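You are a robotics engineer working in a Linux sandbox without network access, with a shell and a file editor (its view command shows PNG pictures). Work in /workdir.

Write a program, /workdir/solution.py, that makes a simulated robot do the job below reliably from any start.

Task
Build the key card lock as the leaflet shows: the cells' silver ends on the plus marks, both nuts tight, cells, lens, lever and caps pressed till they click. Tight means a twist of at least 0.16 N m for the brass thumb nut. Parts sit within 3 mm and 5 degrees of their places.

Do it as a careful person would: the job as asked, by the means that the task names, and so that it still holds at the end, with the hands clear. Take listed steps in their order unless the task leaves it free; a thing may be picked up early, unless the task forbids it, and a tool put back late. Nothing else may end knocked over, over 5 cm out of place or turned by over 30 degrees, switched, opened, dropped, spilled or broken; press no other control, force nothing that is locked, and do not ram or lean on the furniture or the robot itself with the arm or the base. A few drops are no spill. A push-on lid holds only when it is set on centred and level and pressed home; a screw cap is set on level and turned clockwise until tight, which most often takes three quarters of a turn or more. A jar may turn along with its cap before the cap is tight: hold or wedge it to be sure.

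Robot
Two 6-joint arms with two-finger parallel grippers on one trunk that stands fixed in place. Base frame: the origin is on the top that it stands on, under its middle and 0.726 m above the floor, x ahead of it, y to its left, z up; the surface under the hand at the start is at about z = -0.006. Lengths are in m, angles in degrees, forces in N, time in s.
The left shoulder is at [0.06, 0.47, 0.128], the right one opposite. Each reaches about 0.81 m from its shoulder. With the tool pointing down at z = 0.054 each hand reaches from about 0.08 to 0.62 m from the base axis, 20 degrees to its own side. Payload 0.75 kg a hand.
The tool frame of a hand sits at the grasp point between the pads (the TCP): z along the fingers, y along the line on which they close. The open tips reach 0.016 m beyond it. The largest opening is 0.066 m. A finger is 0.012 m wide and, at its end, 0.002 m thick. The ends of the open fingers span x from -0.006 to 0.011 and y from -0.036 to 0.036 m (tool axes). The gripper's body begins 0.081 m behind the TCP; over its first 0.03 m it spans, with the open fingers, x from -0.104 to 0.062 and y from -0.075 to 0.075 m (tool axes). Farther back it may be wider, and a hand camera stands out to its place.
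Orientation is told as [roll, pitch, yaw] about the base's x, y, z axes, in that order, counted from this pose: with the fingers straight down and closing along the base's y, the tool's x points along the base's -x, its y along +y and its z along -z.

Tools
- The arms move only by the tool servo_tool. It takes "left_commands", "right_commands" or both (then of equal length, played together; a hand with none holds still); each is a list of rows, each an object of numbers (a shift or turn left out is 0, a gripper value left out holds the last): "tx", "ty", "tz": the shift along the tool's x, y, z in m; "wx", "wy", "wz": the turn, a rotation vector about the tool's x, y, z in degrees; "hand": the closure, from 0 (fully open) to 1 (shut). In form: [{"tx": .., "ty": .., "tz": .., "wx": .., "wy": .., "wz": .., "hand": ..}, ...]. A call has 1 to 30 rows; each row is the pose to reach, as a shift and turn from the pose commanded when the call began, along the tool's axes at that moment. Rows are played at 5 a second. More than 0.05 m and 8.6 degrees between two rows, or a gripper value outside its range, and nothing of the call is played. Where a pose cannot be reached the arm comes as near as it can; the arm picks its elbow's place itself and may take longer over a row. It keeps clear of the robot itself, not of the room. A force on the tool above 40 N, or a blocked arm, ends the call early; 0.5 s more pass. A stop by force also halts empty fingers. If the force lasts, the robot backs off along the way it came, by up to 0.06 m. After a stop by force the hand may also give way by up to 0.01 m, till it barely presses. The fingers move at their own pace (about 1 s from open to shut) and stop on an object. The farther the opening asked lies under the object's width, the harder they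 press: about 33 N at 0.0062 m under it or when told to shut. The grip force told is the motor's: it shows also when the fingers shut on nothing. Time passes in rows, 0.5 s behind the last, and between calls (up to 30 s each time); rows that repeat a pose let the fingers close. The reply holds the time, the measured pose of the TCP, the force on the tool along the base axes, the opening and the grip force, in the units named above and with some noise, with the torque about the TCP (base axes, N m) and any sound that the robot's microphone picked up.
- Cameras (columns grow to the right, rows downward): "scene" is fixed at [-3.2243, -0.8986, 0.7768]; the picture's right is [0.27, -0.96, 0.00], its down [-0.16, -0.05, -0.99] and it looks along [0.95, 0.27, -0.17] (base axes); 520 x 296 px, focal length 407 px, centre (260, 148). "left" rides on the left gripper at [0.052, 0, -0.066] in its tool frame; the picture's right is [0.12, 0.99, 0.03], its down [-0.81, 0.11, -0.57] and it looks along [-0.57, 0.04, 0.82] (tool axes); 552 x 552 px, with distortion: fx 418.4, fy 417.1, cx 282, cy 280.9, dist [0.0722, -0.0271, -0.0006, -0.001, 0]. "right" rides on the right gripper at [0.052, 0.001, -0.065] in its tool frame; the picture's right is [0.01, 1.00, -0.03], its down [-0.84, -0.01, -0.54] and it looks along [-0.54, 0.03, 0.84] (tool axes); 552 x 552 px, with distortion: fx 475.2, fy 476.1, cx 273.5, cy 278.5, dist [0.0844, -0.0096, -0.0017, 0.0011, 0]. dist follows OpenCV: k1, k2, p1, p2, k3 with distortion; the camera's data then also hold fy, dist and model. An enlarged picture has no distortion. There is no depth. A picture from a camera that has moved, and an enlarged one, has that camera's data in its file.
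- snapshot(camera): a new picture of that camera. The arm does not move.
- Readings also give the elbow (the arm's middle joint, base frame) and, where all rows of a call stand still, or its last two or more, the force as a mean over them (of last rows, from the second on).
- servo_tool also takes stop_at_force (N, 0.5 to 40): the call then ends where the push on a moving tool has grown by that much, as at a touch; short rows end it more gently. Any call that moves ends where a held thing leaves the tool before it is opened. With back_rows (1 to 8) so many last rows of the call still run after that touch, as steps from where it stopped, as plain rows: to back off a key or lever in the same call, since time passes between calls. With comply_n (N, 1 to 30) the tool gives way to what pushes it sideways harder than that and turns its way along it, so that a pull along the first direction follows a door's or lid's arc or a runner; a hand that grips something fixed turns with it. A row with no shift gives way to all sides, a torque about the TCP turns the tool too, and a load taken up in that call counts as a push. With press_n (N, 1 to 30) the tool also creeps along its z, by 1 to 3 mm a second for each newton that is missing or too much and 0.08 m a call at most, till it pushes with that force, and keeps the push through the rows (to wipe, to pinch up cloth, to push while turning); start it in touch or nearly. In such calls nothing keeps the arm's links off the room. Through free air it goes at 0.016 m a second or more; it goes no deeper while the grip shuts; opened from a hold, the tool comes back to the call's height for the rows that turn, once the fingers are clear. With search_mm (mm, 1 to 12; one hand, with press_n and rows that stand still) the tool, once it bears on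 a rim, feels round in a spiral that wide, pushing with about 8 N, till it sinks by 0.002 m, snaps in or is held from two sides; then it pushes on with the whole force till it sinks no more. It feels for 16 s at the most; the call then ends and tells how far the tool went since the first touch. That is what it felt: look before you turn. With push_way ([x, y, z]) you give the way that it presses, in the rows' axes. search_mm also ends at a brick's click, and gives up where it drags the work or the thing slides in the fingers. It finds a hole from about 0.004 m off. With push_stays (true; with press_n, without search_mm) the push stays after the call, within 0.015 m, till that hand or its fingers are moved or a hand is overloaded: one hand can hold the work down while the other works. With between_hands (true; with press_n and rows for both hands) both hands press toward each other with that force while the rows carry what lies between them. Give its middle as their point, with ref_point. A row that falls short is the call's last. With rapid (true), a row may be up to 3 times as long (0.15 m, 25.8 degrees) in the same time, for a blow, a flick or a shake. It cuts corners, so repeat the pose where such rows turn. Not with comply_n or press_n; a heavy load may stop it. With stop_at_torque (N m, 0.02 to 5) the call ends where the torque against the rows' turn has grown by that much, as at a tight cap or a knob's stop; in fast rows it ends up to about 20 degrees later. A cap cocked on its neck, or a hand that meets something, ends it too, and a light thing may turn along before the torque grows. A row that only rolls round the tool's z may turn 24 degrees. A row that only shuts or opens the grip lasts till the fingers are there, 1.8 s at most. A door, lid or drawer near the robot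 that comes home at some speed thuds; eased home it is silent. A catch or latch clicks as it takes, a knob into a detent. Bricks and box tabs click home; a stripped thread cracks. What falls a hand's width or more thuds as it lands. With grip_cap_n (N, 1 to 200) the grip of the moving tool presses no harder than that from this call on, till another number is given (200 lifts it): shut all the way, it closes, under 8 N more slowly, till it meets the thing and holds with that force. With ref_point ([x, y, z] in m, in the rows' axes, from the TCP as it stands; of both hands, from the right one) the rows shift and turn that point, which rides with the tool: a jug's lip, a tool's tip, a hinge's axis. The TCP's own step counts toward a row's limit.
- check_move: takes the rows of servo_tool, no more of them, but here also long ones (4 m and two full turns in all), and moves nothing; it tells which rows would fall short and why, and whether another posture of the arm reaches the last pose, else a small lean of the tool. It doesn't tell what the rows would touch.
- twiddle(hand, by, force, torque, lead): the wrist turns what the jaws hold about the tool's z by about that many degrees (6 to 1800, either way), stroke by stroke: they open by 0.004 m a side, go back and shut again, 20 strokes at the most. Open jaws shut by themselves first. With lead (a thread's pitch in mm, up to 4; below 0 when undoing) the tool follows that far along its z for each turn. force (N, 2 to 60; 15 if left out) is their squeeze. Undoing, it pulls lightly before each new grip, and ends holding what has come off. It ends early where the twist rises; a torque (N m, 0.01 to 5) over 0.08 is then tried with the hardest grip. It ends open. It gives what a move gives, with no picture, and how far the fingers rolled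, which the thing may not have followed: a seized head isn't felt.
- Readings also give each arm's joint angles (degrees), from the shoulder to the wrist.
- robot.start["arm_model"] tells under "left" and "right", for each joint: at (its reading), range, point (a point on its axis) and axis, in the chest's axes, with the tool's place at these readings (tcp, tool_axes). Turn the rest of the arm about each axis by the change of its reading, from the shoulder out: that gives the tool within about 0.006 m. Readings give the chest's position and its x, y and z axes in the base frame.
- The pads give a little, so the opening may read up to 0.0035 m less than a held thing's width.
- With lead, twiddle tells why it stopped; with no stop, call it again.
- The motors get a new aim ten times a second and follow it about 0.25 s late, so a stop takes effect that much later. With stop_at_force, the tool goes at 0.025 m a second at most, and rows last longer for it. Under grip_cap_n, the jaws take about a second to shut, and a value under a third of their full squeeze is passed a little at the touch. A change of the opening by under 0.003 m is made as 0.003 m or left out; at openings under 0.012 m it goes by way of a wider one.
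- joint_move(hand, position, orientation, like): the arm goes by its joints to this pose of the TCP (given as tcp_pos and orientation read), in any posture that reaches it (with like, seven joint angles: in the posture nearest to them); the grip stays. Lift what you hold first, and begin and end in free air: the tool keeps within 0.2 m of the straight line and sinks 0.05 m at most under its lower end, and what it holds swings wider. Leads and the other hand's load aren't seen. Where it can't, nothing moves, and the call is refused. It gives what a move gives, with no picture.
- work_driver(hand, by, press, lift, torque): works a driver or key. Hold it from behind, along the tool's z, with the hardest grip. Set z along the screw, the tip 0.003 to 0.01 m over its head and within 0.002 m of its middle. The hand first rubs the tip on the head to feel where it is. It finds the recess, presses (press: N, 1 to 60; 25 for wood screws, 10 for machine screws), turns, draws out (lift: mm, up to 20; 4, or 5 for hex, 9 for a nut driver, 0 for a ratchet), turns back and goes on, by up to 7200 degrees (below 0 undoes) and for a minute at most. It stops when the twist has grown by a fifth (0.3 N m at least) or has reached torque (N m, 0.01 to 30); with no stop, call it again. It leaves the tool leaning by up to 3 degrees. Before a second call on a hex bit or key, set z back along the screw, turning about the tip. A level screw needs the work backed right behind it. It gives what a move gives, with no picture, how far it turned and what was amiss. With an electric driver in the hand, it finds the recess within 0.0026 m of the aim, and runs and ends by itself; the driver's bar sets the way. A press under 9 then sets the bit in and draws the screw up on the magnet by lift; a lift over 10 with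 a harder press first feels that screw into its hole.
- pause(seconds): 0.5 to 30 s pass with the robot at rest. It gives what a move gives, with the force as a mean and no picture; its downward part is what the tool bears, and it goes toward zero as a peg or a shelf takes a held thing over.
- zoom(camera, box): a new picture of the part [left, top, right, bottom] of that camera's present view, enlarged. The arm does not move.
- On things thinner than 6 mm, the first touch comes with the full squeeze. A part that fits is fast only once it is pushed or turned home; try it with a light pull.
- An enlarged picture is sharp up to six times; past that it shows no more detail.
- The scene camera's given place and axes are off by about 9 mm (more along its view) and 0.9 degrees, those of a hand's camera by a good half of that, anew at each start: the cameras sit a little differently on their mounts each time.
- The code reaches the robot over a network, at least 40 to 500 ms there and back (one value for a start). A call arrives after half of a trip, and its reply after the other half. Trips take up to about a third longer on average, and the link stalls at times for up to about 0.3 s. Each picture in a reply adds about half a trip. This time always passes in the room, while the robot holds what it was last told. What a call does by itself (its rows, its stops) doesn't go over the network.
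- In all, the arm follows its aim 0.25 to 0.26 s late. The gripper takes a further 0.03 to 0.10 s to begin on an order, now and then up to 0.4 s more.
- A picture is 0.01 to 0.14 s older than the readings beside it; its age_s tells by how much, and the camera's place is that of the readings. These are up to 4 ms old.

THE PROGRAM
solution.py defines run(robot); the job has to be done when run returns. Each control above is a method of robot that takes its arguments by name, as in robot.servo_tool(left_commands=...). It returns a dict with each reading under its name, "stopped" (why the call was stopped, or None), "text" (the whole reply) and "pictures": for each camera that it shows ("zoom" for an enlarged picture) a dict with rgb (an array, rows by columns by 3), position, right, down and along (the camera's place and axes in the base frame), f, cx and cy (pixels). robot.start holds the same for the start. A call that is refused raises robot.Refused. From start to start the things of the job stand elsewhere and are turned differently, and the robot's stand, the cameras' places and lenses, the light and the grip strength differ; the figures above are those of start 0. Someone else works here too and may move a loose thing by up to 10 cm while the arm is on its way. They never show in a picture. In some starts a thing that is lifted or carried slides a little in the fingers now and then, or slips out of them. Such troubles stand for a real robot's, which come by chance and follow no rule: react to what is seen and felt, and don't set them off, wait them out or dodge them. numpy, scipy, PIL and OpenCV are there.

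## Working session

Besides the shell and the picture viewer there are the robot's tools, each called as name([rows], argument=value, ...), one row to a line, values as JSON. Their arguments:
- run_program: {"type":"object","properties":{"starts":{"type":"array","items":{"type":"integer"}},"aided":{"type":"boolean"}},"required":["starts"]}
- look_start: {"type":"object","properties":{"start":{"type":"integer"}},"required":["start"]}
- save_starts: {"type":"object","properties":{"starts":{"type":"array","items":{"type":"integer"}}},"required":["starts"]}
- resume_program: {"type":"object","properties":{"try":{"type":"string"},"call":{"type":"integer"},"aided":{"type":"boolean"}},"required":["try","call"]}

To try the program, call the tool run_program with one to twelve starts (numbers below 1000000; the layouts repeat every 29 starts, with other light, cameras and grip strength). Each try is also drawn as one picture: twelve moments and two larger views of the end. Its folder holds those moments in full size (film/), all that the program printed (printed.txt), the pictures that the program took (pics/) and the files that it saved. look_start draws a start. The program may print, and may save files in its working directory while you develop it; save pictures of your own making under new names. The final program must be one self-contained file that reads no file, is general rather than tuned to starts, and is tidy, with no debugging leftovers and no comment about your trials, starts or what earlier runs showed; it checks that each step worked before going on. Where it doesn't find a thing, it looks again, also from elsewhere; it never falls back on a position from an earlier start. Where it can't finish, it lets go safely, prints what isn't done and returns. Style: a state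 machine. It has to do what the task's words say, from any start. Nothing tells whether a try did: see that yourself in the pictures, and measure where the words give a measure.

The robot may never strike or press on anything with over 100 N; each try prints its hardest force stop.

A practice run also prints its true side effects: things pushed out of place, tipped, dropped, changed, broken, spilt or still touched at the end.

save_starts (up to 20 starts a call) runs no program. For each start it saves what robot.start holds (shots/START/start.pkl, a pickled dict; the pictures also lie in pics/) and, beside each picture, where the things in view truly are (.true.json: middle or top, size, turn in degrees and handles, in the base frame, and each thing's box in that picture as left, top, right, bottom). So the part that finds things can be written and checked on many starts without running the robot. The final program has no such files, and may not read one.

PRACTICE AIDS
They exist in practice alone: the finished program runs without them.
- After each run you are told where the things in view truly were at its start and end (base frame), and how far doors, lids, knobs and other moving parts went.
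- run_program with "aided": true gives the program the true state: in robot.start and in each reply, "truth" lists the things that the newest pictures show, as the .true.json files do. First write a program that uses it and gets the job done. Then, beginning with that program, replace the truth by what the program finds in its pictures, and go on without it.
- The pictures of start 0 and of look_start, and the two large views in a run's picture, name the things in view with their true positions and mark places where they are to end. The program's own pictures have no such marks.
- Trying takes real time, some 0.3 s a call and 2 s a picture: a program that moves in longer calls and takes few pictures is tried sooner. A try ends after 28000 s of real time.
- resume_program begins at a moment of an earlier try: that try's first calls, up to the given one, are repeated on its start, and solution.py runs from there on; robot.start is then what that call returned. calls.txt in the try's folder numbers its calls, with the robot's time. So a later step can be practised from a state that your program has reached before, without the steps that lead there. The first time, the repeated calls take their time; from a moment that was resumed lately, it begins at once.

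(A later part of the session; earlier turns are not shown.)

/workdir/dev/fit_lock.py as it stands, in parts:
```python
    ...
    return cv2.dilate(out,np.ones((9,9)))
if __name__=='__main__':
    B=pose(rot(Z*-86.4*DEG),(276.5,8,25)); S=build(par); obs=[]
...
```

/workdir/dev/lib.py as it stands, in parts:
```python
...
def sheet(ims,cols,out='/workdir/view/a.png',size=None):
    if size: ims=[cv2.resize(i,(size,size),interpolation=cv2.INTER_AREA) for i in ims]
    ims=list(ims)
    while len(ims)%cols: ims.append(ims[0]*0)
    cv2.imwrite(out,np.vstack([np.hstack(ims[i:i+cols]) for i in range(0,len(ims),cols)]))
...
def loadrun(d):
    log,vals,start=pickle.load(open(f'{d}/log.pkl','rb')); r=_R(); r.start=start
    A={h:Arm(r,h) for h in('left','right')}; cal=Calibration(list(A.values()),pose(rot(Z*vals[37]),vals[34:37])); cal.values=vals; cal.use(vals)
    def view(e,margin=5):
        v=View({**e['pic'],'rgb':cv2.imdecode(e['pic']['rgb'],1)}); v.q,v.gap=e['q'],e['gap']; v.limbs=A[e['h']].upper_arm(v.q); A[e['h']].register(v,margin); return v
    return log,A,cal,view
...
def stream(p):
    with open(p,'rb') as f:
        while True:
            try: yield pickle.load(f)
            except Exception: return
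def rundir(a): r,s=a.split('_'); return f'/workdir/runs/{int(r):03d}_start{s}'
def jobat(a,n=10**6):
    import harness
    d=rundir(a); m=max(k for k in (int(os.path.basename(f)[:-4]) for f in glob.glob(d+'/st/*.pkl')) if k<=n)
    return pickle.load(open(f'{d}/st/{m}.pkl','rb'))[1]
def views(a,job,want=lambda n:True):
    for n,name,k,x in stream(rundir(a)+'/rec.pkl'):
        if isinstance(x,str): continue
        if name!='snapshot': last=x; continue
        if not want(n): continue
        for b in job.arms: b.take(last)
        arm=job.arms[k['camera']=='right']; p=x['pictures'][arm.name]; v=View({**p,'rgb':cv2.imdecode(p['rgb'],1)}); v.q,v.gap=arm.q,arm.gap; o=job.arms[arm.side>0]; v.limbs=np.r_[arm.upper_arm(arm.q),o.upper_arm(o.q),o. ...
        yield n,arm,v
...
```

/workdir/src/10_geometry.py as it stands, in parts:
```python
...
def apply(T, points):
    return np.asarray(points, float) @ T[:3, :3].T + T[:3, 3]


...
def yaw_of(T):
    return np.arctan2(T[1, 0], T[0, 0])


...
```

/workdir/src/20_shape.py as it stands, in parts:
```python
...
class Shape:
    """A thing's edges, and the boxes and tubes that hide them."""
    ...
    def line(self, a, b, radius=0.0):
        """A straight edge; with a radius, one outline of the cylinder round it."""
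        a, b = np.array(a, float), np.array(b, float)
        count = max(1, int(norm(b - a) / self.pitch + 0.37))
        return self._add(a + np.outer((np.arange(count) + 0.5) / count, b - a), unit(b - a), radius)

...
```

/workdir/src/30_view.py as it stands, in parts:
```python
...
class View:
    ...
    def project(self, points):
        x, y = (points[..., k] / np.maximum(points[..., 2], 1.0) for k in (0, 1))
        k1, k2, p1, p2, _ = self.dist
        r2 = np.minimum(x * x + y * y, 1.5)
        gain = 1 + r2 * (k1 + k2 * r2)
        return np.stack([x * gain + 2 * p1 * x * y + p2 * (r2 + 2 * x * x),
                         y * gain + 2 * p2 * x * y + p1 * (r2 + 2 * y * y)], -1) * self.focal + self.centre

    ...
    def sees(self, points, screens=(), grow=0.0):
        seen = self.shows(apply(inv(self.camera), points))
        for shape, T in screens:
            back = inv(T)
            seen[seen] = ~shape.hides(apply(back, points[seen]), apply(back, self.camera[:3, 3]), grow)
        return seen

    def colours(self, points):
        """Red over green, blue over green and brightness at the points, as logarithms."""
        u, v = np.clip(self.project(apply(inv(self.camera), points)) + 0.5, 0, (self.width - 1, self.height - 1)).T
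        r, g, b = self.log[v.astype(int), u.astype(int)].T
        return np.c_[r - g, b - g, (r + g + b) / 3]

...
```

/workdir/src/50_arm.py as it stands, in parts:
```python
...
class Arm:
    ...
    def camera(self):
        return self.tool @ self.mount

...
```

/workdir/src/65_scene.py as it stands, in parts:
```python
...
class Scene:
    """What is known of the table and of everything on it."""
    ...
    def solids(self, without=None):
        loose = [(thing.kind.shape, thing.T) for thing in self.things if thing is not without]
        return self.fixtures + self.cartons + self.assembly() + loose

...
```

run_program(starts=[100,101,102,103], aided=true)

```text
start 100: the program ran to its end; ended at 983 s after 628 calls; force stops 0; side effects: none; picture: runs/021_start100/film.png
truly, at the start (base frame, m): circuit board middle [0.152, 0.128, -0.002], turned -6.0 degrees; reader coil middle [0.073, -0.262, -0.003], turned -135.0 degrees; lock motor middle [0.433, -0.35, 0.0], turned -40.0 degrees; lever hub middle [0.154, -0.21, 0.0], turned -34.0 degrees; spring ring middle [0.143, 0.033, -0.003], turned -6.0 degrees; square spindle middle [0.295, -0.203, 0.021], turned -9.0 degrees; lock cover middle [0.392, 0.057, 0.008], turned 90.0 degrees; orange lock cell middle [0.224, -0.281, -0.002], turned -151.0 degrees; orange lock cell middle [0.218, 0.2, -0.002], turned 133.0 degrees; orange lock cell middle [0.499, 0.305, -0.002], turned 93.0 degrees; brass thumb nut middle [0.196, 0.493, -0.002], turned 15.0 degrees; brass thumb nut middle [0.123, -0.136, -0.002], turned 41.0 degrees; reader lens middle [0.347, -0.295, -0.002], turned 6.0 degrees; door lever middle [0.452, -0.266, 0.002], turned -14.0 degrees; lever cap middle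 [0.307, 0.372, -0.003], turned 62.0 degrees; wooden spindle holder middle [0.295, -0.203, 0.002], turned -117.0 degrees
truly, at the end (base frame, m): lock cover middle [0.285, 0.096, 0.037], turned -97.0 degrees; brass thumb nut middle [0.221, 0.446, -0.002], turned 35.0 degrees; brass thumb nut middle [0.305, 0.248, 0.055], turned 138.0 degrees; reader lens middle [0.347, -0.295, -0.002], turned 6.0 degrees; door lever middle [0.452, -0.266, 0.002], turned -14.0 degrees; lever cap middle [0.307, 0.372, -0.003], turned 62.0 degrees; carton of blank cards middle [0.473, -0.477, 0.022], turned -94.0 degrees; wooden spindle holder middle [0.295, -0.204, 0.002], turned -114.0 degrees; carton of spare cells middle [0.573, 0.624, 0.019], turned -89.0 degrees
inspect: it found no way there; nothing moved
tighten: the left arm stopped: stopped in row 7 (left hand): the held thing left the tool; the commanded pose is now the measured one
inspect: it found no way there; nothing moved
pick: the left arm stopped: out of reach
pick: the left arm stopped: out of reach
inspect: it found no way there; nothing moved
pick: the left arm stopped: stopped in row 5 (left hand): the held thing left the tool; the commanded pose is now the measured one
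pick: the left arm stopped: out of reach
pick: the left arm stopped: out of reach
sim 983 real 1248 cpu 127

start 101: the program ran to its end; ended at 311 s after 184 calls; force stops 0; side effects: none; picture: runs/021_start101/film.png
truly, at the start (base frame, m): circuit board middle [0.29, 0.293, 0.001], turned 87.0 degrees; reader coil middle [0.222, 0.026, -0.001], turned -31.0 degrees; lock motor middle [0.2, 0.327, 0.003], turned -141.0 degrees; lever hub middle [0.465, -0.242, 0.002], turned 112.0 degrees; spring ring middle [0.241, 0.506, -0.001], turned 142.0 degrees; key cylinder middle [0.493, 0.36, 0.005], turned -77.0 degrees; lock cover middle [0.428, 0.059, 0.011], turned -93.0 degrees; orange lock cell middle [0.133, 0.252, 0.0], turned 75.0 degrees; orange lock cell middle [0.057, -0.122, 0.0], turned 91.0 degrees; orange lock cell middle [0.134, -0.353, 0.0], turned -146.0 degrees; orange lock cell middle [0.339, -0.379, 0.0], turned 9.0 degrees; brass thumb nut middle [0.221, -0.082, 0.0], turned 96.0 degrees; brass thumb nut middle [0.184, -0.212, 0.0], turned 78.0 degrees; reader lens middle [0.307, -0.493, 0.0], turned 170.0 degrees; keyhole cap middle [0.337, 0.414, -0.001], turned -37.0 degrees; door lever middle [0.566, -0.233, 0.005], turned -30.0 degrees
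truly, at the end (base frame, m): circuit board middle [0.29, 0.293, 0.001], turned 87.0 degrees; reader coil middle [0.222, 0.026, -0.001], turned -31.0 degrees; lock motor middle [0.2, 0.327, 0.003], turned -141.0 degrees; lever hub middle [0.465, -0.242, 0.002], turned 112.0 degrees; spring ring middle [0.241, 0.506, -0.001], turned 142.0 degrees; key cylinder middle [0.493, 0.36, 0.005], turned -77.0 degrees; lock cover middle [0.428, 0.059, 0.011], turned -93.0 degrees; orange lock cell middle [0.292, 0.123, 0.035], turned -84.0 degrees; orange lock cell middle [0.26, 0.119, 0.036], turned -83.0 degrees; orange lock cell middle [0.134, -0.353, 0.0], turned -146.0 degrees; orange lock cell middle [0.298, 0.066, 0.035], turned -82.0 degrees; brass thumb nut middle [0.221, -0.082, 0.0], turned 96.0 degrees; brass thumb nut middle [0.184, -0.212, 0.0], turned 78.0 degrees; keyhole cap middle [0.337, 0.414, -0.001], turned -37.0 degrees; door lever middle [0.566, -0.233, 0.005], turned -30.0 degrees; lever cap middle [0.5, -0.146, -0.001], turned -116.0 degrees
inspect: it found no way there; nothing moved
inspect: it found no way there; nothing moved
inspect: it found no way there; nothing moved
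inspect: it found no way there; nothing moved
inspect: it found no way there; nothing moved
inspect: it found no way there; nothing moved
inspect: it found no way there; nothing moved
sim 300 real 470 cpu 91

start 102: the program ran to its end; ended at 222 s after 155 calls; force stops 0; side effects: none; picture: runs/021_start102/film.png
truly, at the start (base frame, m): circuit board middle [0.514, 0.337, 0.006], turned -139.0 degrees; lock motor middle [0.546, -0.281, 0.008], turned 17.0 degrees; spring ring middle [0.228, -0.416, 0.004], turned -130.0 degrees; square spindle middle [0.331, -0.216, 0.03], turned -64.0 degrees; key cylinder middle [0.258, -0.201, 0.01], turned 13.0 degrees; lock cover middle [0.424, 0.116, 0.016], turned 87.0 degrees; orange lock cell middle [0.257, -0.288, 0.005], turned 109.0 degrees; orange lock cell middle [0.542, 0.419, 0.005], turned -18.0 degrees; reader lens middle [0.359, 0.42, 0.005], turned 49.0 degrees; door lever middle [0.409, -0.168, 0.018], turned -180.0 degrees; lever cap middle [0.398, -0.279, 0.004], turned -180.0 degrees; wooden spindle holder middle [0.331, -0.216, 0.009], turned -81.0 degrees; card lock leaflet middle [0.607, 0.051, 0.127], turned -88.0 degrees
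truly, at the end (base frame, m): circuit board middle [0.514, 0.337, 0.006], turned -139.0 degrees; lock motor middle [0.546, -0.281, 0.008], turned 17.0 degrees; lever hub middle [0.086, 0.204, 0.007], turned 176.0 degrees; spring ring middle [0.228, -0.416, 0.004], turned -130.0 degrees; lock cover middle [0.424, 0.116, 0.016], turned 87.0 degrees; orange lock cell middle [0.312, 0.517, 0.005], turned 8.0 degrees; orange lock cell middle [0.257, -0.288, 0.005], turned 109.0 degrees; orange lock cell middle [0.304, 0.161, 0.041], turned -92.0 degrees; orange lock cell middle [0.271, 0.161, 0.041], turned -91.0 degrees; brass thumb nut middle [0.239, 0.301, 0.005], turned -65.0 degrees; brass thumb nut middle [0.217, -0.036, 0.005], turned 97.0 degrees; reader lens middle [0.359, 0.42, 0.005], turned 49.0 degrees; door lever middle [0.409, -0.168, 0.018], turned -180.0 degrees; card lock leaflet middle [0.607, 0.051, 0.127], turned -88.0 degrees; carton of spare cells middle [0.497, 0.589, 0.03], turned -104.0 degrees; wooden spindle holder middle [0.331, -0.216, 0.009], turned -81.0 degrees
inspect: the cell needs another grip
check: the cell cannot be looked at
check: the cell cannot be looked at
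check: the cell cannot be looked at
check: the cell cannot be looked at
check: the cell cannot be looked at
check: the cell cannot be looked at
sim 222 real 373 cpu 79

start 103: the program ran to its end; ended at 613 s after 375 calls; force stops 1, the hardest at 134 N; side effects: none; picture: runs/021_start103/film.png
truly, at the start (base frame, m): circuit board middle [0.431, -0.298, 0.004], turned 8.0 degrees; reader coil middle [0.322, -0.253, 0.002], turned -129.0 degrees; lock motor middle [0.136, -0.052, 0.006], turned 111.0 degrees; lever hub middle [0.03, 0.11, 0.006], turned 12.0 degrees; spring ring middle [0.154, -0.124, 0.002], turned 7.0 degrees; square spindle middle [0.391, -0.22, 0.026], turned 119.0 degrees; key cylinder middle [0.494, 0.361, 0.008], turned -136.0 degrees; lock cover middle [0.38, 0.01, 0.013], turned -88.0 degrees; orange lock cell middle [0.348, 0.268, 0.004], turned 180.0 degrees; orange lock cell middle [0.454, -0.202, 0.004], turned -149.0 degrees; orange lock cell middle [0.246, 0.183, 0.004], turned -67.0 degrees; orange lock cell middle [0.328, -0.303, 0.004], turned 140.0 degrees; brass thumb nut middle [0.043, 0.248, 0.004], turned -164.0 degrees; brass thumb nut middle [0.371, -0.342, 0.004], turned 121.0 degrees; reader lens middle [0.268, 0.267, 0.003], turned -76.0 degrees; keyhole cap middle [0.073, 0.011, 0.003], turned -132.0 degrees
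truly, at the end (base frame, m): circuit board middle [0.262, -0.044, 0.039], turned -79.0 degrees; reader coil middle [0.263, -0.044, 0.038], turned 144.0 degrees; lock motor middle [0.269, -0.083, 0.037], turned -80.0 degrees; lever hub middle [0.275, -0.117, 0.036], turned -79.0 degrees; spring ring middle [0.276, -0.122, 0.039], turned 125.0 degrees; square spindle middle [0.391, -0.22, 0.026], turned 119.0 degrees; key cylinder middle [0.283, -0.158, 0.039], turned 99.0 degrees; lock cover middle [0.38, 0.01, 0.013], turned -88.0 degrees; orange lock cell middle [0.237, 0.008, 0.036], turned -79.0 degrees; orange lock cell middle [0.266, 0.013, 0.037], turned -80.0 degrees; orange lock cell middle [0.227, 0.061, 0.036], turned -79.0 degrees; orange lock cell middle [0.256, 0.066, 0.037], turned -80.0 degrees; brass thumb nut middle [0.043, 0.248, 0.004], turned -164.0 degrees; brass thumb nut middle [0.371, -0.342, 0.004], turned 121.0 degrees; reader lens middle [0.268, 0.267, 0.003], turned -76.0 degrees; keyhole cap middle [0.073, 0.011, 0.003], turned -132.0 degrees
pick: the fingers missed the key cylinder
inspect: the left arm stopped: stopped (left hand): the force on the tool passed its limit at 134 N (the readings are from after the stop); the commanded pose is now the measured one
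check: the key cylinder cannot be looked at
check: the key cylinder cannot be looked at
check: the key cylinder cannot be looked at
check: the key cylinder cannot be looked at
check: the key cylinder cannot be looked at
sim 613 real 798 cpu 98
```

```bash
cd /workdir/runs && grep -n -B45 -A12 "134 N" 021_start103/log.txt | cut -c1-170; grep -E "calibration|leaflet|cover" 021_start103/log.txt | cut -c1-300 | head
```

```text
449-   trim [-0.09 0.55 -0.12]
450-   trim [-0.06 -0.14 -0.2 ]
451-PUSH coil @317 t=513
452-  push 2.00 [0.7 -0.04 11.74] [-0.24 -0.45 0.27] [-1. -2.6 3. ] 29.40
453-  push 2.00 [-0.37 -0.16 5.16] [-0.02 -0.06 0.11] [-1.1 0.3 8.7] 29.40
454-  push 2.00 [-0.51 -0.62 1.19] [-0.26 0.04 0.1 ] [-0.9 -1.6 5.3] 29.20
455-  push 2.00 [-0.31 -0.1 1.11] [-0.11 -0.02 0.1 ] [-1.3 -0.6 5.8] 29.20
456-  push 4.67 [-0.65 0.02 0.29] [0.1 0.18 -0.06] [-2.1 -2.1 7.7] 28.90
457-CHECK coil @323 t=524
458-   route 0 7
459-  # 327
460-  located 0.63 0.60 [-0.4 -0.03 -0.04] [0.46 0.2 0.08]
461-  measured 0.80 [0.04 -0.11 2.11 1.02 0.2 0. ]
462-   route 0 7
463-  # 329
464-  located 0.67 0.70 [0.14 0.43 0.19] [0.5 -0.01 0.07]
465-  measured 0.73 [-1.45 0.28 2.4 0.45 -1.45 -0. ]
466-  sits coil 0.80 [-0.43 0.75 0.6 ] [1.02 0.2 0. ] False
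467-CHOOSE coil @329 t=532
468-  plan key cylinder none
469-SEARCH key cylinder @329 t=532
470-   route 0 7
471-   route 0 7
472-  # 332
473-CHOOSE key cylinder @332 t=537
474-  plan key cylinder left cost 12 (5,7) gaps 30,23 from [485. 363.] to seat lean 30
475-INSPECT key cylinder @332 t=537
476-   route 0 7
477-  # 334
478-  seen key cylinder 0.67 [-2.05 0.24 -0.78 -0.22 0.11 0.96]
479-PICK key cylinder @334 t=541
480-  # 336
481-  close 0.62 [1.23 0.45 0.06 -0.11 0.03 -0.08]
482-  glided [-4.64 -20.13 28.05]
483-   trim [4.64 20.13 2.85]
484-   trim [6.94 16.91 2.63]
485-   trim [5.94 14.85 2.24]
486-  landed [-5.11 -15.41 26.73]
487-  gripped 0.00 15.82 [-21.54 7.02 24.44 10.86 13.37 3.75] [-2.9 0.6 1.4]
488-SETBACK the fingers missed the key cylinder
489-RECOVER key cylinder @343 t=561
490-CHOOSE key cylinder @344 t=562
491-  plan key cylinder left cost 12 (5,7) gaps 30,23 from [486. 364.] to seat lean 30
492-INSPECT key cylinder @344 t=562
493-   route 0 11.10
494:SETBACK the left arm stopped: stopped (left hand): the force on the tool passed its limit at 134 N (the readings are from after the stop); the commanded pose is now t
495-RECOVER key cylinder @345 t=564
496-CHOOSE key cylinder @346 t=566
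497-  plan key cylinder left cost 13 (5,7) gaps 30,23 from [486. 364.] to seat lean 30
498-INSPECT key cylinder @346 t=566
499-   route 4 7
500-  # 353
501-  seen key cylinder 0.63 [-0.68 0.33 1.42 -0.2 0.38 -1.03]
502-PICK key cylinder @353 t=577
503-  # 355
504-  close 0.64 [-0.07 -0.02 0.27 -0. 0. -0.03]
505-  glided [-0.08 -0.11 0.54]
506-  landed [-0.08 -0.11 0.54]
  calibration [0.38 -0.43 1.04 -0.67 0.93 3.31 0.39 -0.59 -0.06 0.05 -0.05 0.39 -0. 0.34 0.61 -0.41 -0.63 -0.95 -0.4 0.32 3.53 1.05 -0.12 -1.3 0.8 -5.04 0. 0.38 -0.01 0.01 -0.34 -0.63 -0.49 -0.69 257.01 -43.72 28.98 -1.39 0.93]
leaflet 0.69 [459.37 0.45 0.38]
leaflet 0.53 [460.23 1.58 0.73]
cover [0.16 0.18 0.42 0.42 0.42 0.42 0.53 0.53 0.53 0.53 0.54 0.58 0.58 0.58 0.58 0.58 0.6 0.6 0.6 0.6 0.73 0.73 0.73 0.73 0.73 0.8 0.8 0.8 0.8 0.8 ]
```

```bash
cd /workdir/runs && grep -h -E "measured|sits" 021_start10[03]/log.txt | cut -c1-100; tail -22 021_start101/log.txt; tail -25 021_start102/log.txt | head -12
```

```text
  measured 0.80 [-0.69 -0.2 0.36 -0. 0.84 -0.49]
  measured 0.60 [-0.27 -0.1 0.09 0. 0.76 0.62]
  sits cell 0.80 [-0.29 -0.22 -0.16] [-0. 0.84 -0.49] True
  measured 0.65 [0.61 0.15 1.02 -0. 1.47 -0.29]
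  measured 0.68 [0.08 -0.05 0.77 -0. 0.43 -1.06]
  sits cell 0.68 [0.1 0.13 0.41] [-0. 0.43 -1.06] True
  measured 0.73 [0.55 0.01 1.18 -0. 0.53 0.21]
  measured 0.64 [-0.14 0.23 0.84 -0. -0.21 -0.53]
  sits cell 0.73 [0.01 0.11 0.75] [-0. -0.21 -0.53] True
  measured 0.73 [0.4 -0.01 1.24 -0. 0.92 0.88]
  measured 0.65 [-0.03 0.19 1.07 0. -0.13 -0.14]
  sits cell 0.73 [0.08 0.11 1. ] [0. -0.13 -0.14] True
  measured 0.64 [0.32 -0.25 0.15 -0.15 0.37 -0.71]
  measured 0.73 [0.43 -0.27 -0.62 0.65 -0.28 0.85]
  sits hub 0.73 [0.49 -0.33 -0.35] [-0.15 0.37 -0.71] False
  measured 0.47 [-0.17 0.11 -0.23 -0.42 0.04 0.47]
  measured 0.63 [-0.03 0.38 0.18 0.41 1.04 1.83]
  sits motor 0.63 [-0.11 0.28 -0.05] [-0.42 0.04 0.47] False
  measured 0.57 [-0.41 -0.51 0.01 0.62 -0.36 -0.17]
  measured 0.64 [-0.64 -0.43 0.42 0.19 1.4 -0.42]
  sits board 0.64 [-0.5 -0.38 0.36] [0.62 -0.36 -0.17] False
  measured 0.75 [-0.4 -0.4 1.41 0.24 -0.68 -0. ]
  measured 0.81 [0.53 0.83 1.48 0.27 -0.34 -0. ]
  sits spring ring 0.81 [0.6 -0.31 0.07] [0.27 -0.34 -0. ] False
  measured 0.75 [1.94 -0.86 1.95 1.66 1.07 0. ]
  sits coil 0.75 [2.06 -1.04 1.94] [1.66 1.07 0. ] False
  measured 0.77 [2.15 -1.53 2.89 1.69 0.64 0. ]
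  sits coil 0.77 [2.21 -1.71 2.89] [1.69 0.64 0. ] False
  measured 0.71 [1.57 -0.01 2.03 1.18 1.28 0. ]
  measured 0.75 [-0.32 -0.61 2.57 1.58 -0.52 -0. ]
  sits coil 0.75 [0.68 0.6 0.42] [1.58 -0.52 -0. ] False
  measured 0.63 [-0.29 0.08 -0.39 0.06 -0.63 0.41]
  measured 0.64 [-0.29 0.07 -0.87 -0.29 -0.28 -0.04]
  sits key cylinder 0.64 [-0.47 0.05 -0.56] [-0.29 -0.28 -0.04] False
  measured 0.72 [0.5 -0.55 0.03 1.04 -0.21 2.34]
  measured 0.64 [-0.18 -0.63 -0.38 -0.25 -0.45 -1.04]
  sits spindle 0.72 [0.2 -0.52 -1.11] [-0.25 -0.45 -1.04] False
  measured 0.79 [-1.03 -0.57 2. 0.06 -0.13 0.04]
  measured 0.74 [-0.89 -0.57 0.47 0.55 0.29 0.11]
  sits cover 0.79 [-1.02 -0.87 1.31] [0.06 -0.13 0.04] False
SETBACK the left arm stopped: stopped in row 7 (left hand): the held thing left the tool; the comman
  measured 0.64 [0.43 -0.18 6.75 0.52 -0.56 -0. ]
  measured 0.60 [-0.31 -0.43 7.25 0.45 0.04 -0. ]
  sits nut 0.64 [0.08 -0.06 6.4 ] [0.45 0.04 -0. ] False
stopped in row 12 (left hand): the torque grew by the amount asked; the commanded pose is now the me
  measured 0.56 [0.35 0.4 0.42 0.22 0.78 0. ]
  measured 0.58 [0.03 0.22 1.3 0.95 -0.05 0. ]
  sits nut 0.58 [0.39 0.47 0.41] [0.22 0.78 0. ] True
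SETBACK the left arm stopped: stopped in row 5 (left hand): the held thing left the tool; the comman
  measured 0.65 [-0.16 0.47 -0.14 0. 0.65 -0.41]
  sits cell 0.65 [-0.16 0.45 -0.18] [0. 0.65 -0.41] True
  measured 0.66 [-0.93 -0.08 0.72 -0. 0.17 0.44]
  measured 0.45 [-0.19 0.05 -0.27 -0. 0.7 2.59]
  sits cell 0.66 [-0.19 -0.01 -0.44] [-0. 0.17 0.44] True
  measured 0.78 [0.4 -0.1 0.24 0. -0.55 0.04]
  measured 0.62 [-0.26 0.32 -0.28 0. -0.59 -0.38]
  sits cell 0.78 [-0.05 0. -0.06] [0. -0.55 0.04] True
  measured 0.69 [-0.83 -0.06 0.8 0. 0.36 0.32]
  measured 0.44 [-0.21 0.07 -0.45 -0. 0.98 1.79]
  sits cell 0.69 [-0.83 -0.04 0.78] [0. 0.36 0.32] True
  measured 0.71 [-0.38 -0.04 -0.02 0.29 -0.05 -0.05]
  measured 0.78 [-0.11 0.06 -0.47 -0.52 -0.17 -0.87]
  sits hub 0.78 [-0.38 0.05 -0.14] [0.29 -0.05 -0.05] False
  measured 0.79 [0.36 -0.18 -0.31 0.74 0.4 0.11]
  measured 0.67 [0.28 0.03 0.25 1.4 -0.67 -0.34]
  sits motor 0.79 [0.44 -0.17 -0.26] [0.74 0.4 0.11] False
  measured 0.63 [-0.03 -0.53 2.23 0.41 2.71 0.86]
  measured 0.56 [-0.12 -0.91 1.91 -0.51 -2.33 -0.91]
  sits board 0.63 [-0.12 -0.52 1.67] [-0.51 -2.33 -0.91] False
  measured 0.81 [-0.43 -0.52 1.61 0.14 -0.67 0. ]
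  measured 0.79 [0.45 0.81 1.42 0.71 -0.17 0. ]
  sits spring ring 0.81 [0.58 -0.32 -0.01] [0.14 -0.67 0. ] False
  measured 0.80 [0.04 -0.11 2.11 1.02 0.2 0. ]
  measured 0.73 [-1.45 0.28 2.4 0.45 -1.45 -0. ]
  sits coil 0.80 [-0.43 0.75 0.6 ] [1.02 0.2 0. ] False
SETBACK the left arm stopped: stopped (left hand): the force on the tool passed its limit at 134 N (
INSPECT cell @180 t=300
   route 0 4.00
SETBACK it found no way there; nothing moved
RECOVER cell @181 t=300
CHOOSE cell @181 t=300
  plan cell right cost 21 (19,2) gaps 23,21 from [ 139. -354.] to seat lean 15
INSPECT cell @181 t=300
   route 0 5.53
SETBACK it found no way there; nothing moved
RECOVER cell @182 t=300
CHOOSE cell @182 t=300
  plan cell right cost 27 (24,3) gaps 28,21 from [ 139. -354.] to seat lean 0
INSPECT cell @182 t=300
   route 0 4.00
SETBACK it found no way there; nothing moved
RECOVER cell @183 t=300
CHOOSE cell @183 t=300
  plan cell right cost 27 (25,2) gaps 28,21 from [ 139. -354.] to seat lean 0
INSPECT cell @183 t=300
   route 0 4.00
SETBACK it found no way there; nothing moved
RECOVER cell @184 t=300
   trim [0.03 0.05 0.27]
PUSH cell @147 t=209
  push 2.00 [0.07 -0.24 5.51] [-0.29 -0.19 -0.17] [-1.8 -4.9 -0.9] 13.10
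  push 2.00 [0.1 -0.05 1.46] [0.32 0.05 0.13] [1.1 0.8 5.2] 13.10
  push 2.00 [0.09 -0.05 1.38] [0.32 0.06 0.13] [-1.6 -6.6 3.4] 13.10
  SOUND heard: snap
  push 4.67 [-0.08 0.06 -0.93] [0.06 0.16 -0.26] [0.2 4.8 4.3] 13.10
CHECK cell @152 t=218
SETBACK the cell cannot be looked at
RECOVER cell @153 t=219
CHECK cell @154 t=220
SETBACK the cell cannot be looked at
```

```bash
cd /workdir/dev && cat > calls.py <<'E'
from lib import *
a,lo,hi=sys.argv[1],int(sys.argv[2]),int(sys.argv[3])
for n,name,k,x in stream(rundir(a)+'/rec.pkl'):
    if lo<=n<=hi:
        h=k.get('hand') or k.get('camera') or list(k)[0][:-9]
        arg=(np.round(np.array(k['position'])*1e3),np.round(k['orientation']),np.round(k['like'])) if name=='joint_move' else len(k.get(h+'_commands',[]))
        if isinstance(x,str): print(n,name,h,*(arg if name=='joint_move' else [arg]),x); continue
        if name=='snapshot': print(n,name); continue
        print(n,name[:5],h,*(arg if name=='joint_move' else [arg]),'t',x['clock'],'q',x[h+'_joint angles'],'p',np.round(np.array(x[h+'_tcp_pos'])*1e3),'F',x[h+'_ft_force'],x[h+'_ft_torque'],x[h+'_finger_gap'],(x['stopped'] or '')[:60],x.get('heard',''))
        if len(sys.argv)>4: print(x['text'][:int(sys.argv[4])])
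E
python calls.py 21_103 330 357; python calls.py 21_103 337 337 900; python show.py 21_103 332 334 336 353 c=4 z=0.7
```

```text
330 joint right [ 254. -448.  235.] [-3. -2.  1.] [ 10. -32.   0. 118.  -3.  92.   9.] t 534.9 q [10.2, -31.3, 0.0, 118.4, -3.6, 92.1, 9.4] p [ 256. -447.  232.] F [2.5, 1.5, 1.5] [0.05, -0.1, 0.01] 0.0659  
331 joint left [473. 369. 145.] [  1.   7. -12.] [14. 19.  0. 80. -1. 88.  3.] t 537.0 q [14.1, 19.1, 0.0, 81.2, -0.9, 88.0, 2.8] p [469. 370. 140.] F [-3.1, 0.4, -0.7] [0.0, 0.06, 0.02] 0.0656  
332 snapshot
333 joint left [502. 366.  79.] [ 1. 27. 32.] [ 6. 38.  0. 65. 16. 99. 37.] t 540.7 q [8.4, 35.9, 0.0, 65.9, 16.6, 99.4, 36.7] p [494. 349.  97.] F [-35.3, -7.7, 16.7] [1.39, -4.13, 0.41] 0.0656  
334 snapshot
335 servo left 6 t 544.6 q [8.6, 37.2, 0.0, 68.6, 16.7, 95.0, 36.3] p [495. 347.  71.] F [-6.4, -1.5, 4.4] [0.23, -0.81, 0.27] 0.0294  
336 snapshot
337 servo left 13 t 548.5 q [8.8, 39.1, 0.0, 70.1, 16.5, 91.9, 35.4] p [495. 345.  46.] F [-5.8, 0.2, 2.9] [0.15, -0.38, 0.05] 0.0294  
338 servo left 8 t 550.9 q [10.9, 36.6, 0.0, 70.3, 11.3, 91.7, 40.0] p [495. 347.  61.] F [2.2, -0.7, -1.1] [0.04, -0.05, 0.01] 0.0294  
339 servo left 7 t 553.1 q [12.8, 34.1, 0.0, 70.5, 6.5, 91.0, 44.2] p [498. 347.  76.] F [1.6, 0.0, -1.1] [0.01, 0.09, -0.02] 0.0294  
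340 servo left 7 t 555.3 q [14.9, 31.6, 0.0, 70.5, 2.3, 90.3, 47.8] p [501. 345.  95.] F [-0.7, 0.7, -0.9] [-0.02, -0.1, -0.01] 0.0294  
341 servo left 4 t 557.0 q [14.9, 37.3, 0.0, 71.0, 2.3, 89.8, 47.8] p [495. 346.  47.] F [-1.1, 0.7, 0.5] [0.0, 0.06, 0.0] 0.0294  
342 servo left 3 t 558.8 q [14.9, 37.4, 0.0, 71.0, 2.3, 89.8, 47.8] p [495. 346.  46.] F [-2.9, 0.6, 1.4] [0.03, -0.04, -0.01] 0.0  
343 servo left 3 t 560.6 q [14.9, 37.4, 0.0, 71.0, 2.3, 89.8, 47.8] p [495. 346.  46.] F [-2.5, 0.5, 0.1] [-0.01, -0.03, 0.03] 0.03  
344 servo left 5 t 562.4 q [16.9, 31.9, 0.0, 68.4, 2.7, 95.2, 47.8] p [488. 330. 105.] F [-0.8, 0.0, -1.0] [0.0, -0.09, 0.0] 0.03  
345 joint left [503. 366.  79.] [ 1. 27. 33.] [ 6. 39.  0. 65. 16. 99. 38.] t 564.0 q [9.9, 36.4, 0.0, 66.1, 12.2, 97.9, 40.8] p [496. 352.  86.] F [0.4, -0.9, 2.1] [0.13, -0.51, 0.13] 0.03 stopped (left hand): the force on the tool passed its limit  
346 servo left 4 t 565.6 q [9.9, 33.7, 0.0, 62.7, 12.3, 102.4, 41.5] p [496. 352. 127.] F [-0.8, 0.4, -2.5] [0.0, -0.08, 0.03] 0.03  
347 joint left [494. 351. 202.] [ 1. 20. 31.] [ 10.  30.   0.  53.  13. 112.  44.] t 567.1 q [9.9, 33.0, 0.0, 54.1, 13.0, 111.3, 43.7] p [496. 352. 177.] F [-0.6, 0.1, -1.6] [0.02, -0.08, 0.0] 0.03  
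348 joint left [306. 427. 262.] [-1. -1. 31.] [ 10. -21.   0. 105.  -0.  95.  41.] t 569.1 q [9.9, -20.0, 0.0, 104.9, 0.3, 95.0, 41.4] p [308. 426. 257.] F [2.5, -0.9, 2.3] [-0.02, 0.12, -0.02] 0.03  
349 joint left [285. 358. 259.] [   1.    0. -124.] [ 26. -20.   0. 105.  -0.  95. -98.] t 571.9 q [26.3, -19.9, 0.0, 105.0, -0.1, 94.8, -97.7] p [287. 358. 256.] F [1.3, -0.2, 0.9] [-0.04, -0.03, 0.0] 0.03  
350 joint left [487. 352. 128.] [   3.   31. -148.] [  26.    7.    0.  106.  -33.   51. -105.] t 573.7 q [26.1, 7.4, 0.0, 106.3, -32.0, 51.8, -104.9] p [484. 354. 126.] F [0.7, 0.1, 1.8] [0.03, 0.09, 0.08] 0.03  
351 joint left [487. 351.  78.] [   3.   31. -147.] [ 26.  12.   0. 111. -37.  44. -98.] t 574.9 q [26.4, 12.0, 0.0, 110.4, -37.1, 44.4, -97.5] p [487. 352.  78.] F [0.4, -0.1, 0.5] [0.04, 0.05, 0.05] 0.03  
352 servo left 3 t 576.7 q [26.4, 12.1, 0.0, 110.9, -37.0, 43.6, -97.6] p [486. 351.  75.] F [-0.2, -0.8, 1.1] [-0.01, 0.03, -0.03] 0.05  
353 snapshot
354 servo left 4 t 579.1 q [26.0, 15.0, 0.0, 113.1, -39.9, 38.9, -94.0] p [485. 352.  45.] F [0.2, -0.7, 2.2] [0.07, 0.1, 0.06] 0.03  
355 snapshot
356 servo left 6 t 581.5 q [26.0, 17.7, 0.0, 114.0, -42.8, 36.2, -90.6] p [486. 351.  24.] F [0.1, -1.0, 0.9] [0.06, 0.04, 0.08] 0.03  
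357 servo left 3 t 583.3 q [26.0, 17.7, 0.0, 114.2, -43.4, 35.9, -89.9] p [486. 352.  24.] F [0.7, -0.5, 1.4] [0.05, 0.07, 0.08] 0.0146  
337 servo left 13 t 548.5 q [8.8, 39.1, 0.0, 70.1, 16.5, 91.9, 35.4] p [495. 345.  46.] F [-5.8, 0.2, 2.9] [0.15, -0.38, 0.05] 0.0294  
clock: 548.5
left_tcp_pos: [0.4954, 0.3449, 0.046]
left_orientation: [-0.7, 26.6, 29.0]
left_ft_force: [-5.8, 0.2, 2.9]
left_ft_torque: [0.15, -0.38, 0.05]
left_finger_gap: 0.0294
left_gripper_force: 0.1
left_joint angles: [8.8, 39.1, 0.0, 70.1, 16.5, 91.9, 35.4]
left_elbow: [0.293, 0.434, 0.323]
right_tcp_pos: [0.2559, -0.4477, 0.2313]
right_orientation: [-3.4, -1.5, 0.7]
right_ft_force: [0.7, 0.1, 0.3]
right_ft_torque: [-0.02, 0.03, 0.0]
right_finger_gap: 0.0659
right_gripper_force: 0.1
right_joint angles: [10.2, -31.4, 0.0, 118.5, -3.6, 92.1, 9.3]
right_elbow: [-0.0439, -0.4891, 0.415]
left joints allow a turn about the tool's z of: [210.0, -140.0]
chest position: [-0.0, 0.0, 0.128]
chest axes: [[1.0, 0.0, 0.0], [0.0, 1.0, 0.0], [0.0, 0.0, 1.0]]
head pan, tilt: [-15.8, 66.9]
```

View /workdir/view/a.png

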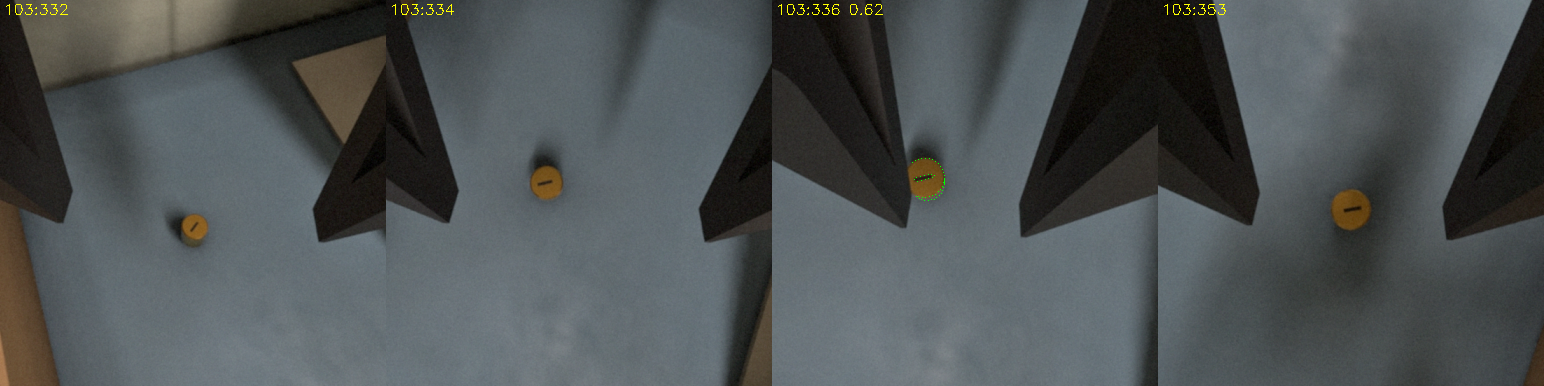

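```bash
cd /workdir/dev && cat > mosaic.py <<'E'
from lib import *
def mosaic(V,sc,label,cell=4):
    x,y=np.arange(900,-250,-cell),np.arange(900,-900,-cell)
    P=np.stack(np.meshgrid(x,y,[sc.table],indexing='ij'),-1).reshape(-1,3); C=np.zeros((len(P),3)); W=np.zeros(len(P))+1e-30
    for v in V:
        s=v.sees(P); u,w=v.project(apply(inv(v.camera),P[s])).T; d=P[s]-v.camera[:3,3]; k=(np.abs(d[:,2])/norm(d,axis=1))**8
        C[s]+=v.rgb[w.astype(int),u.astype(int)][:,::-1]*k[:,None]; W[s]+=k
    im=np.ascontiguousarray((255*(C/W[:,None]/255)**.8).reshape(len(x),len(y),3).astype(np.uint8))
    for g in (600,700,800): im[(900-g)//cell,::4]=(0,0,255)
    for g in (-700,-600,600,700,800): im[::4,(900-g)//cell]=(0,0,255)
    for S,T in sc.solids()[1:]:
        c=apply(T,S.corners); cv2.polylines(im,[cv2.convexHull(((900-c[:,1::-1])/cell).astype(np.int32))],True,(0,255,0),1)
    cv2.putText(im,label,(3,14),0,.5,(0,255,255),1); return im
if __name__=='__main__':
    ims=[]
    for a in sys.argv[1:]:
        n0=min(k for k in (int(os.path.basename(f)[:-4]) for f in glob.glob(rundir(a)+'/st/*.pkl')) if k>0); job=jobat(a,n0)
        ims.append(mosaic((v for n,_,v in views(a,job,lambda n:n<=n0)),job.scene,a))
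    sheet(ims,3)
E
python mosaic.py 21_100 21_101 21_102 21_103 16_0 16_15 16_23 16_28 16_34
```

```text
(no output)
```

View /workdir/view/a.png

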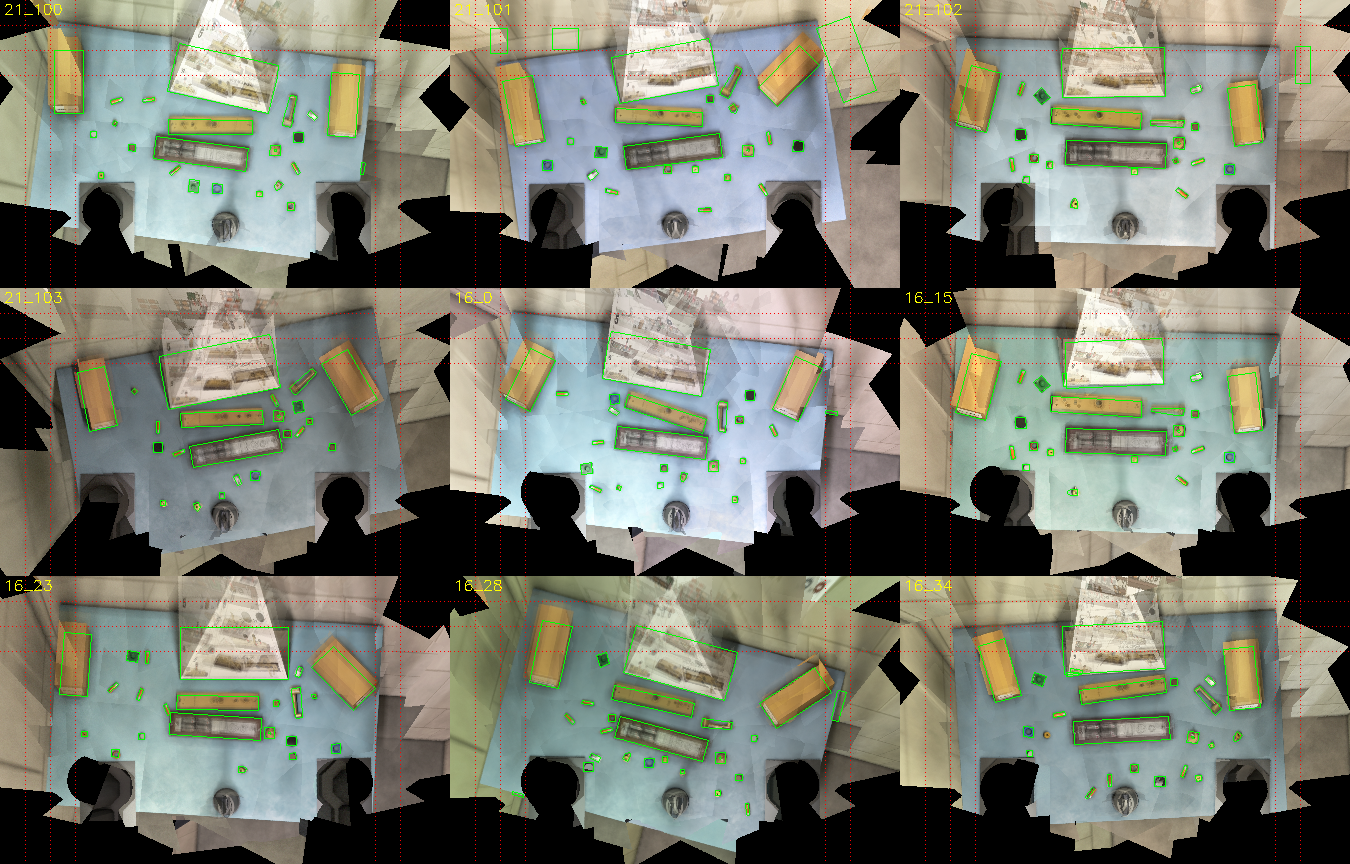

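```bash
cd /workdir/dev && cat > t_table.py <<'E'
from lib import *
def edge(V,sc,a,b,way,z):
    S=Shape(12).line((*a,z),(*b,z)); ds=np.arange(-70,70,2.); tot=np.zeros(len(ds))
    for v in V:
        for i,d in enumerate(ds):
            P=apply(sc.lock,S.points+d*way); Q=apply(sc.lock,S.points+(d-8)*way); s=v.sees(P)&v.sees(Q)
            if s.any(): c=v.colours(Q[s])-v.colours(P[s]); tot[i]+=np.clip(c[:,1]-c[:,0],-.3,.3).sum()
    return ds[np.argmax(tot)]-4
for a in '21_100 21_101 21_102 21_103 16_0 16_15 16_23 16_28 16_34 16_35 13_1 13_3 13_4 13_7 13_12 13_18'.split():
    if a.startswith('13'):
        log,A,cal,view=loadrun(rundir(a)); sc=Scene(cal.lock,cal.scale,[0]*4); V=[view(e) for e in log if e['tag'] in('survey','leaflet')]
    else:
        n0=min(k for k in (int(os.path.basename(f)[:-4]) for f in glob.glob(rundir(a)+'/st/*.pkl')) if k>0); job=jobat(a,n0); sc=job.scene
        V=[v for n,_,v in views(a,job,lambda n:45<n<=n0)]
    z=TABLE_Z*sc.scale
    print(a,'k %.3f'%sc.scale,sc.lock[:2,3].round(),round(yaw_of(sc.lock)/DEG+90),'back',450+edge(V,sc,(-600,450),(600,450),Y,z),'left',-650-edge(V,sc,(-650,-300),(-650,400),-X,z),'right',650+edge(V,sc,(650,-300),(650,400),X,z),'front',-370-edge(V,sc,(-300,-370),(300,-370),-Y,z))
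E
python t_table.py
```

```text
21_100 k 0.949 [285.  96.] -8 back 450.0 left -656.0 right 640.0 front -356.0
21_101 k 0.985 [292.   7.] 8 back 446.0 left -658.0 right 644.0 front -360.0
21_102 k 1.023 [283.  37.] -2 back 448.0 left -654.0 right 642.0 front -356.0
21_103 k 0.930 [257. -44.] 10 back 450.0 left -652.0 right 640.0 front -358.0
16_0 k 0.930 [280.  54.] -7 back 448.0 left -658.0 right 640.0 front -356.0
16_15 k 1.023 [284.  36.] -2 back 448.0 left -656.0 right 642.0 front -356.0
16_23 k 0.928 [297.  37.] -4 back 446.0 left -664.0 right 644.0 front -358.0
16_28 k 0.930 [247.  55.] -15 back 452.0 left -656.0 right 640.0 front -356.0
16_34 k 0.978 [283.  14.] 3 back 446.0 left -654.0 right 642.0 front -356.0
16_35 k 1.025 [242.  66.] -3 back 448.0 left -652.0 right 642.0 front -356.0
13_1 k 1.011 [275.  40.] -11 back 450.0 left -654.0 right 638.0 front -358.0
13_3 k 1.008 [212. -35.] 10 back 448.0 left -656.0 right 644.0 front -354.0
13_4 k 0.923 [ 242. -105.] -2 back 446.0 left -656.0 right 640.0 front -358.0
13_7 k 1.006 [256.  47.] -14 back 450.0 left -654.0 right 640.0 front -356.0
13_12 k 0.948 [279.  56.] 10 back 448.0 left -654.0 right 644.0 front -358.0
13_18 k 0.955 [285. -50.] 1 back 448.0 left -652.0 right 642.0 front -358.0
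```

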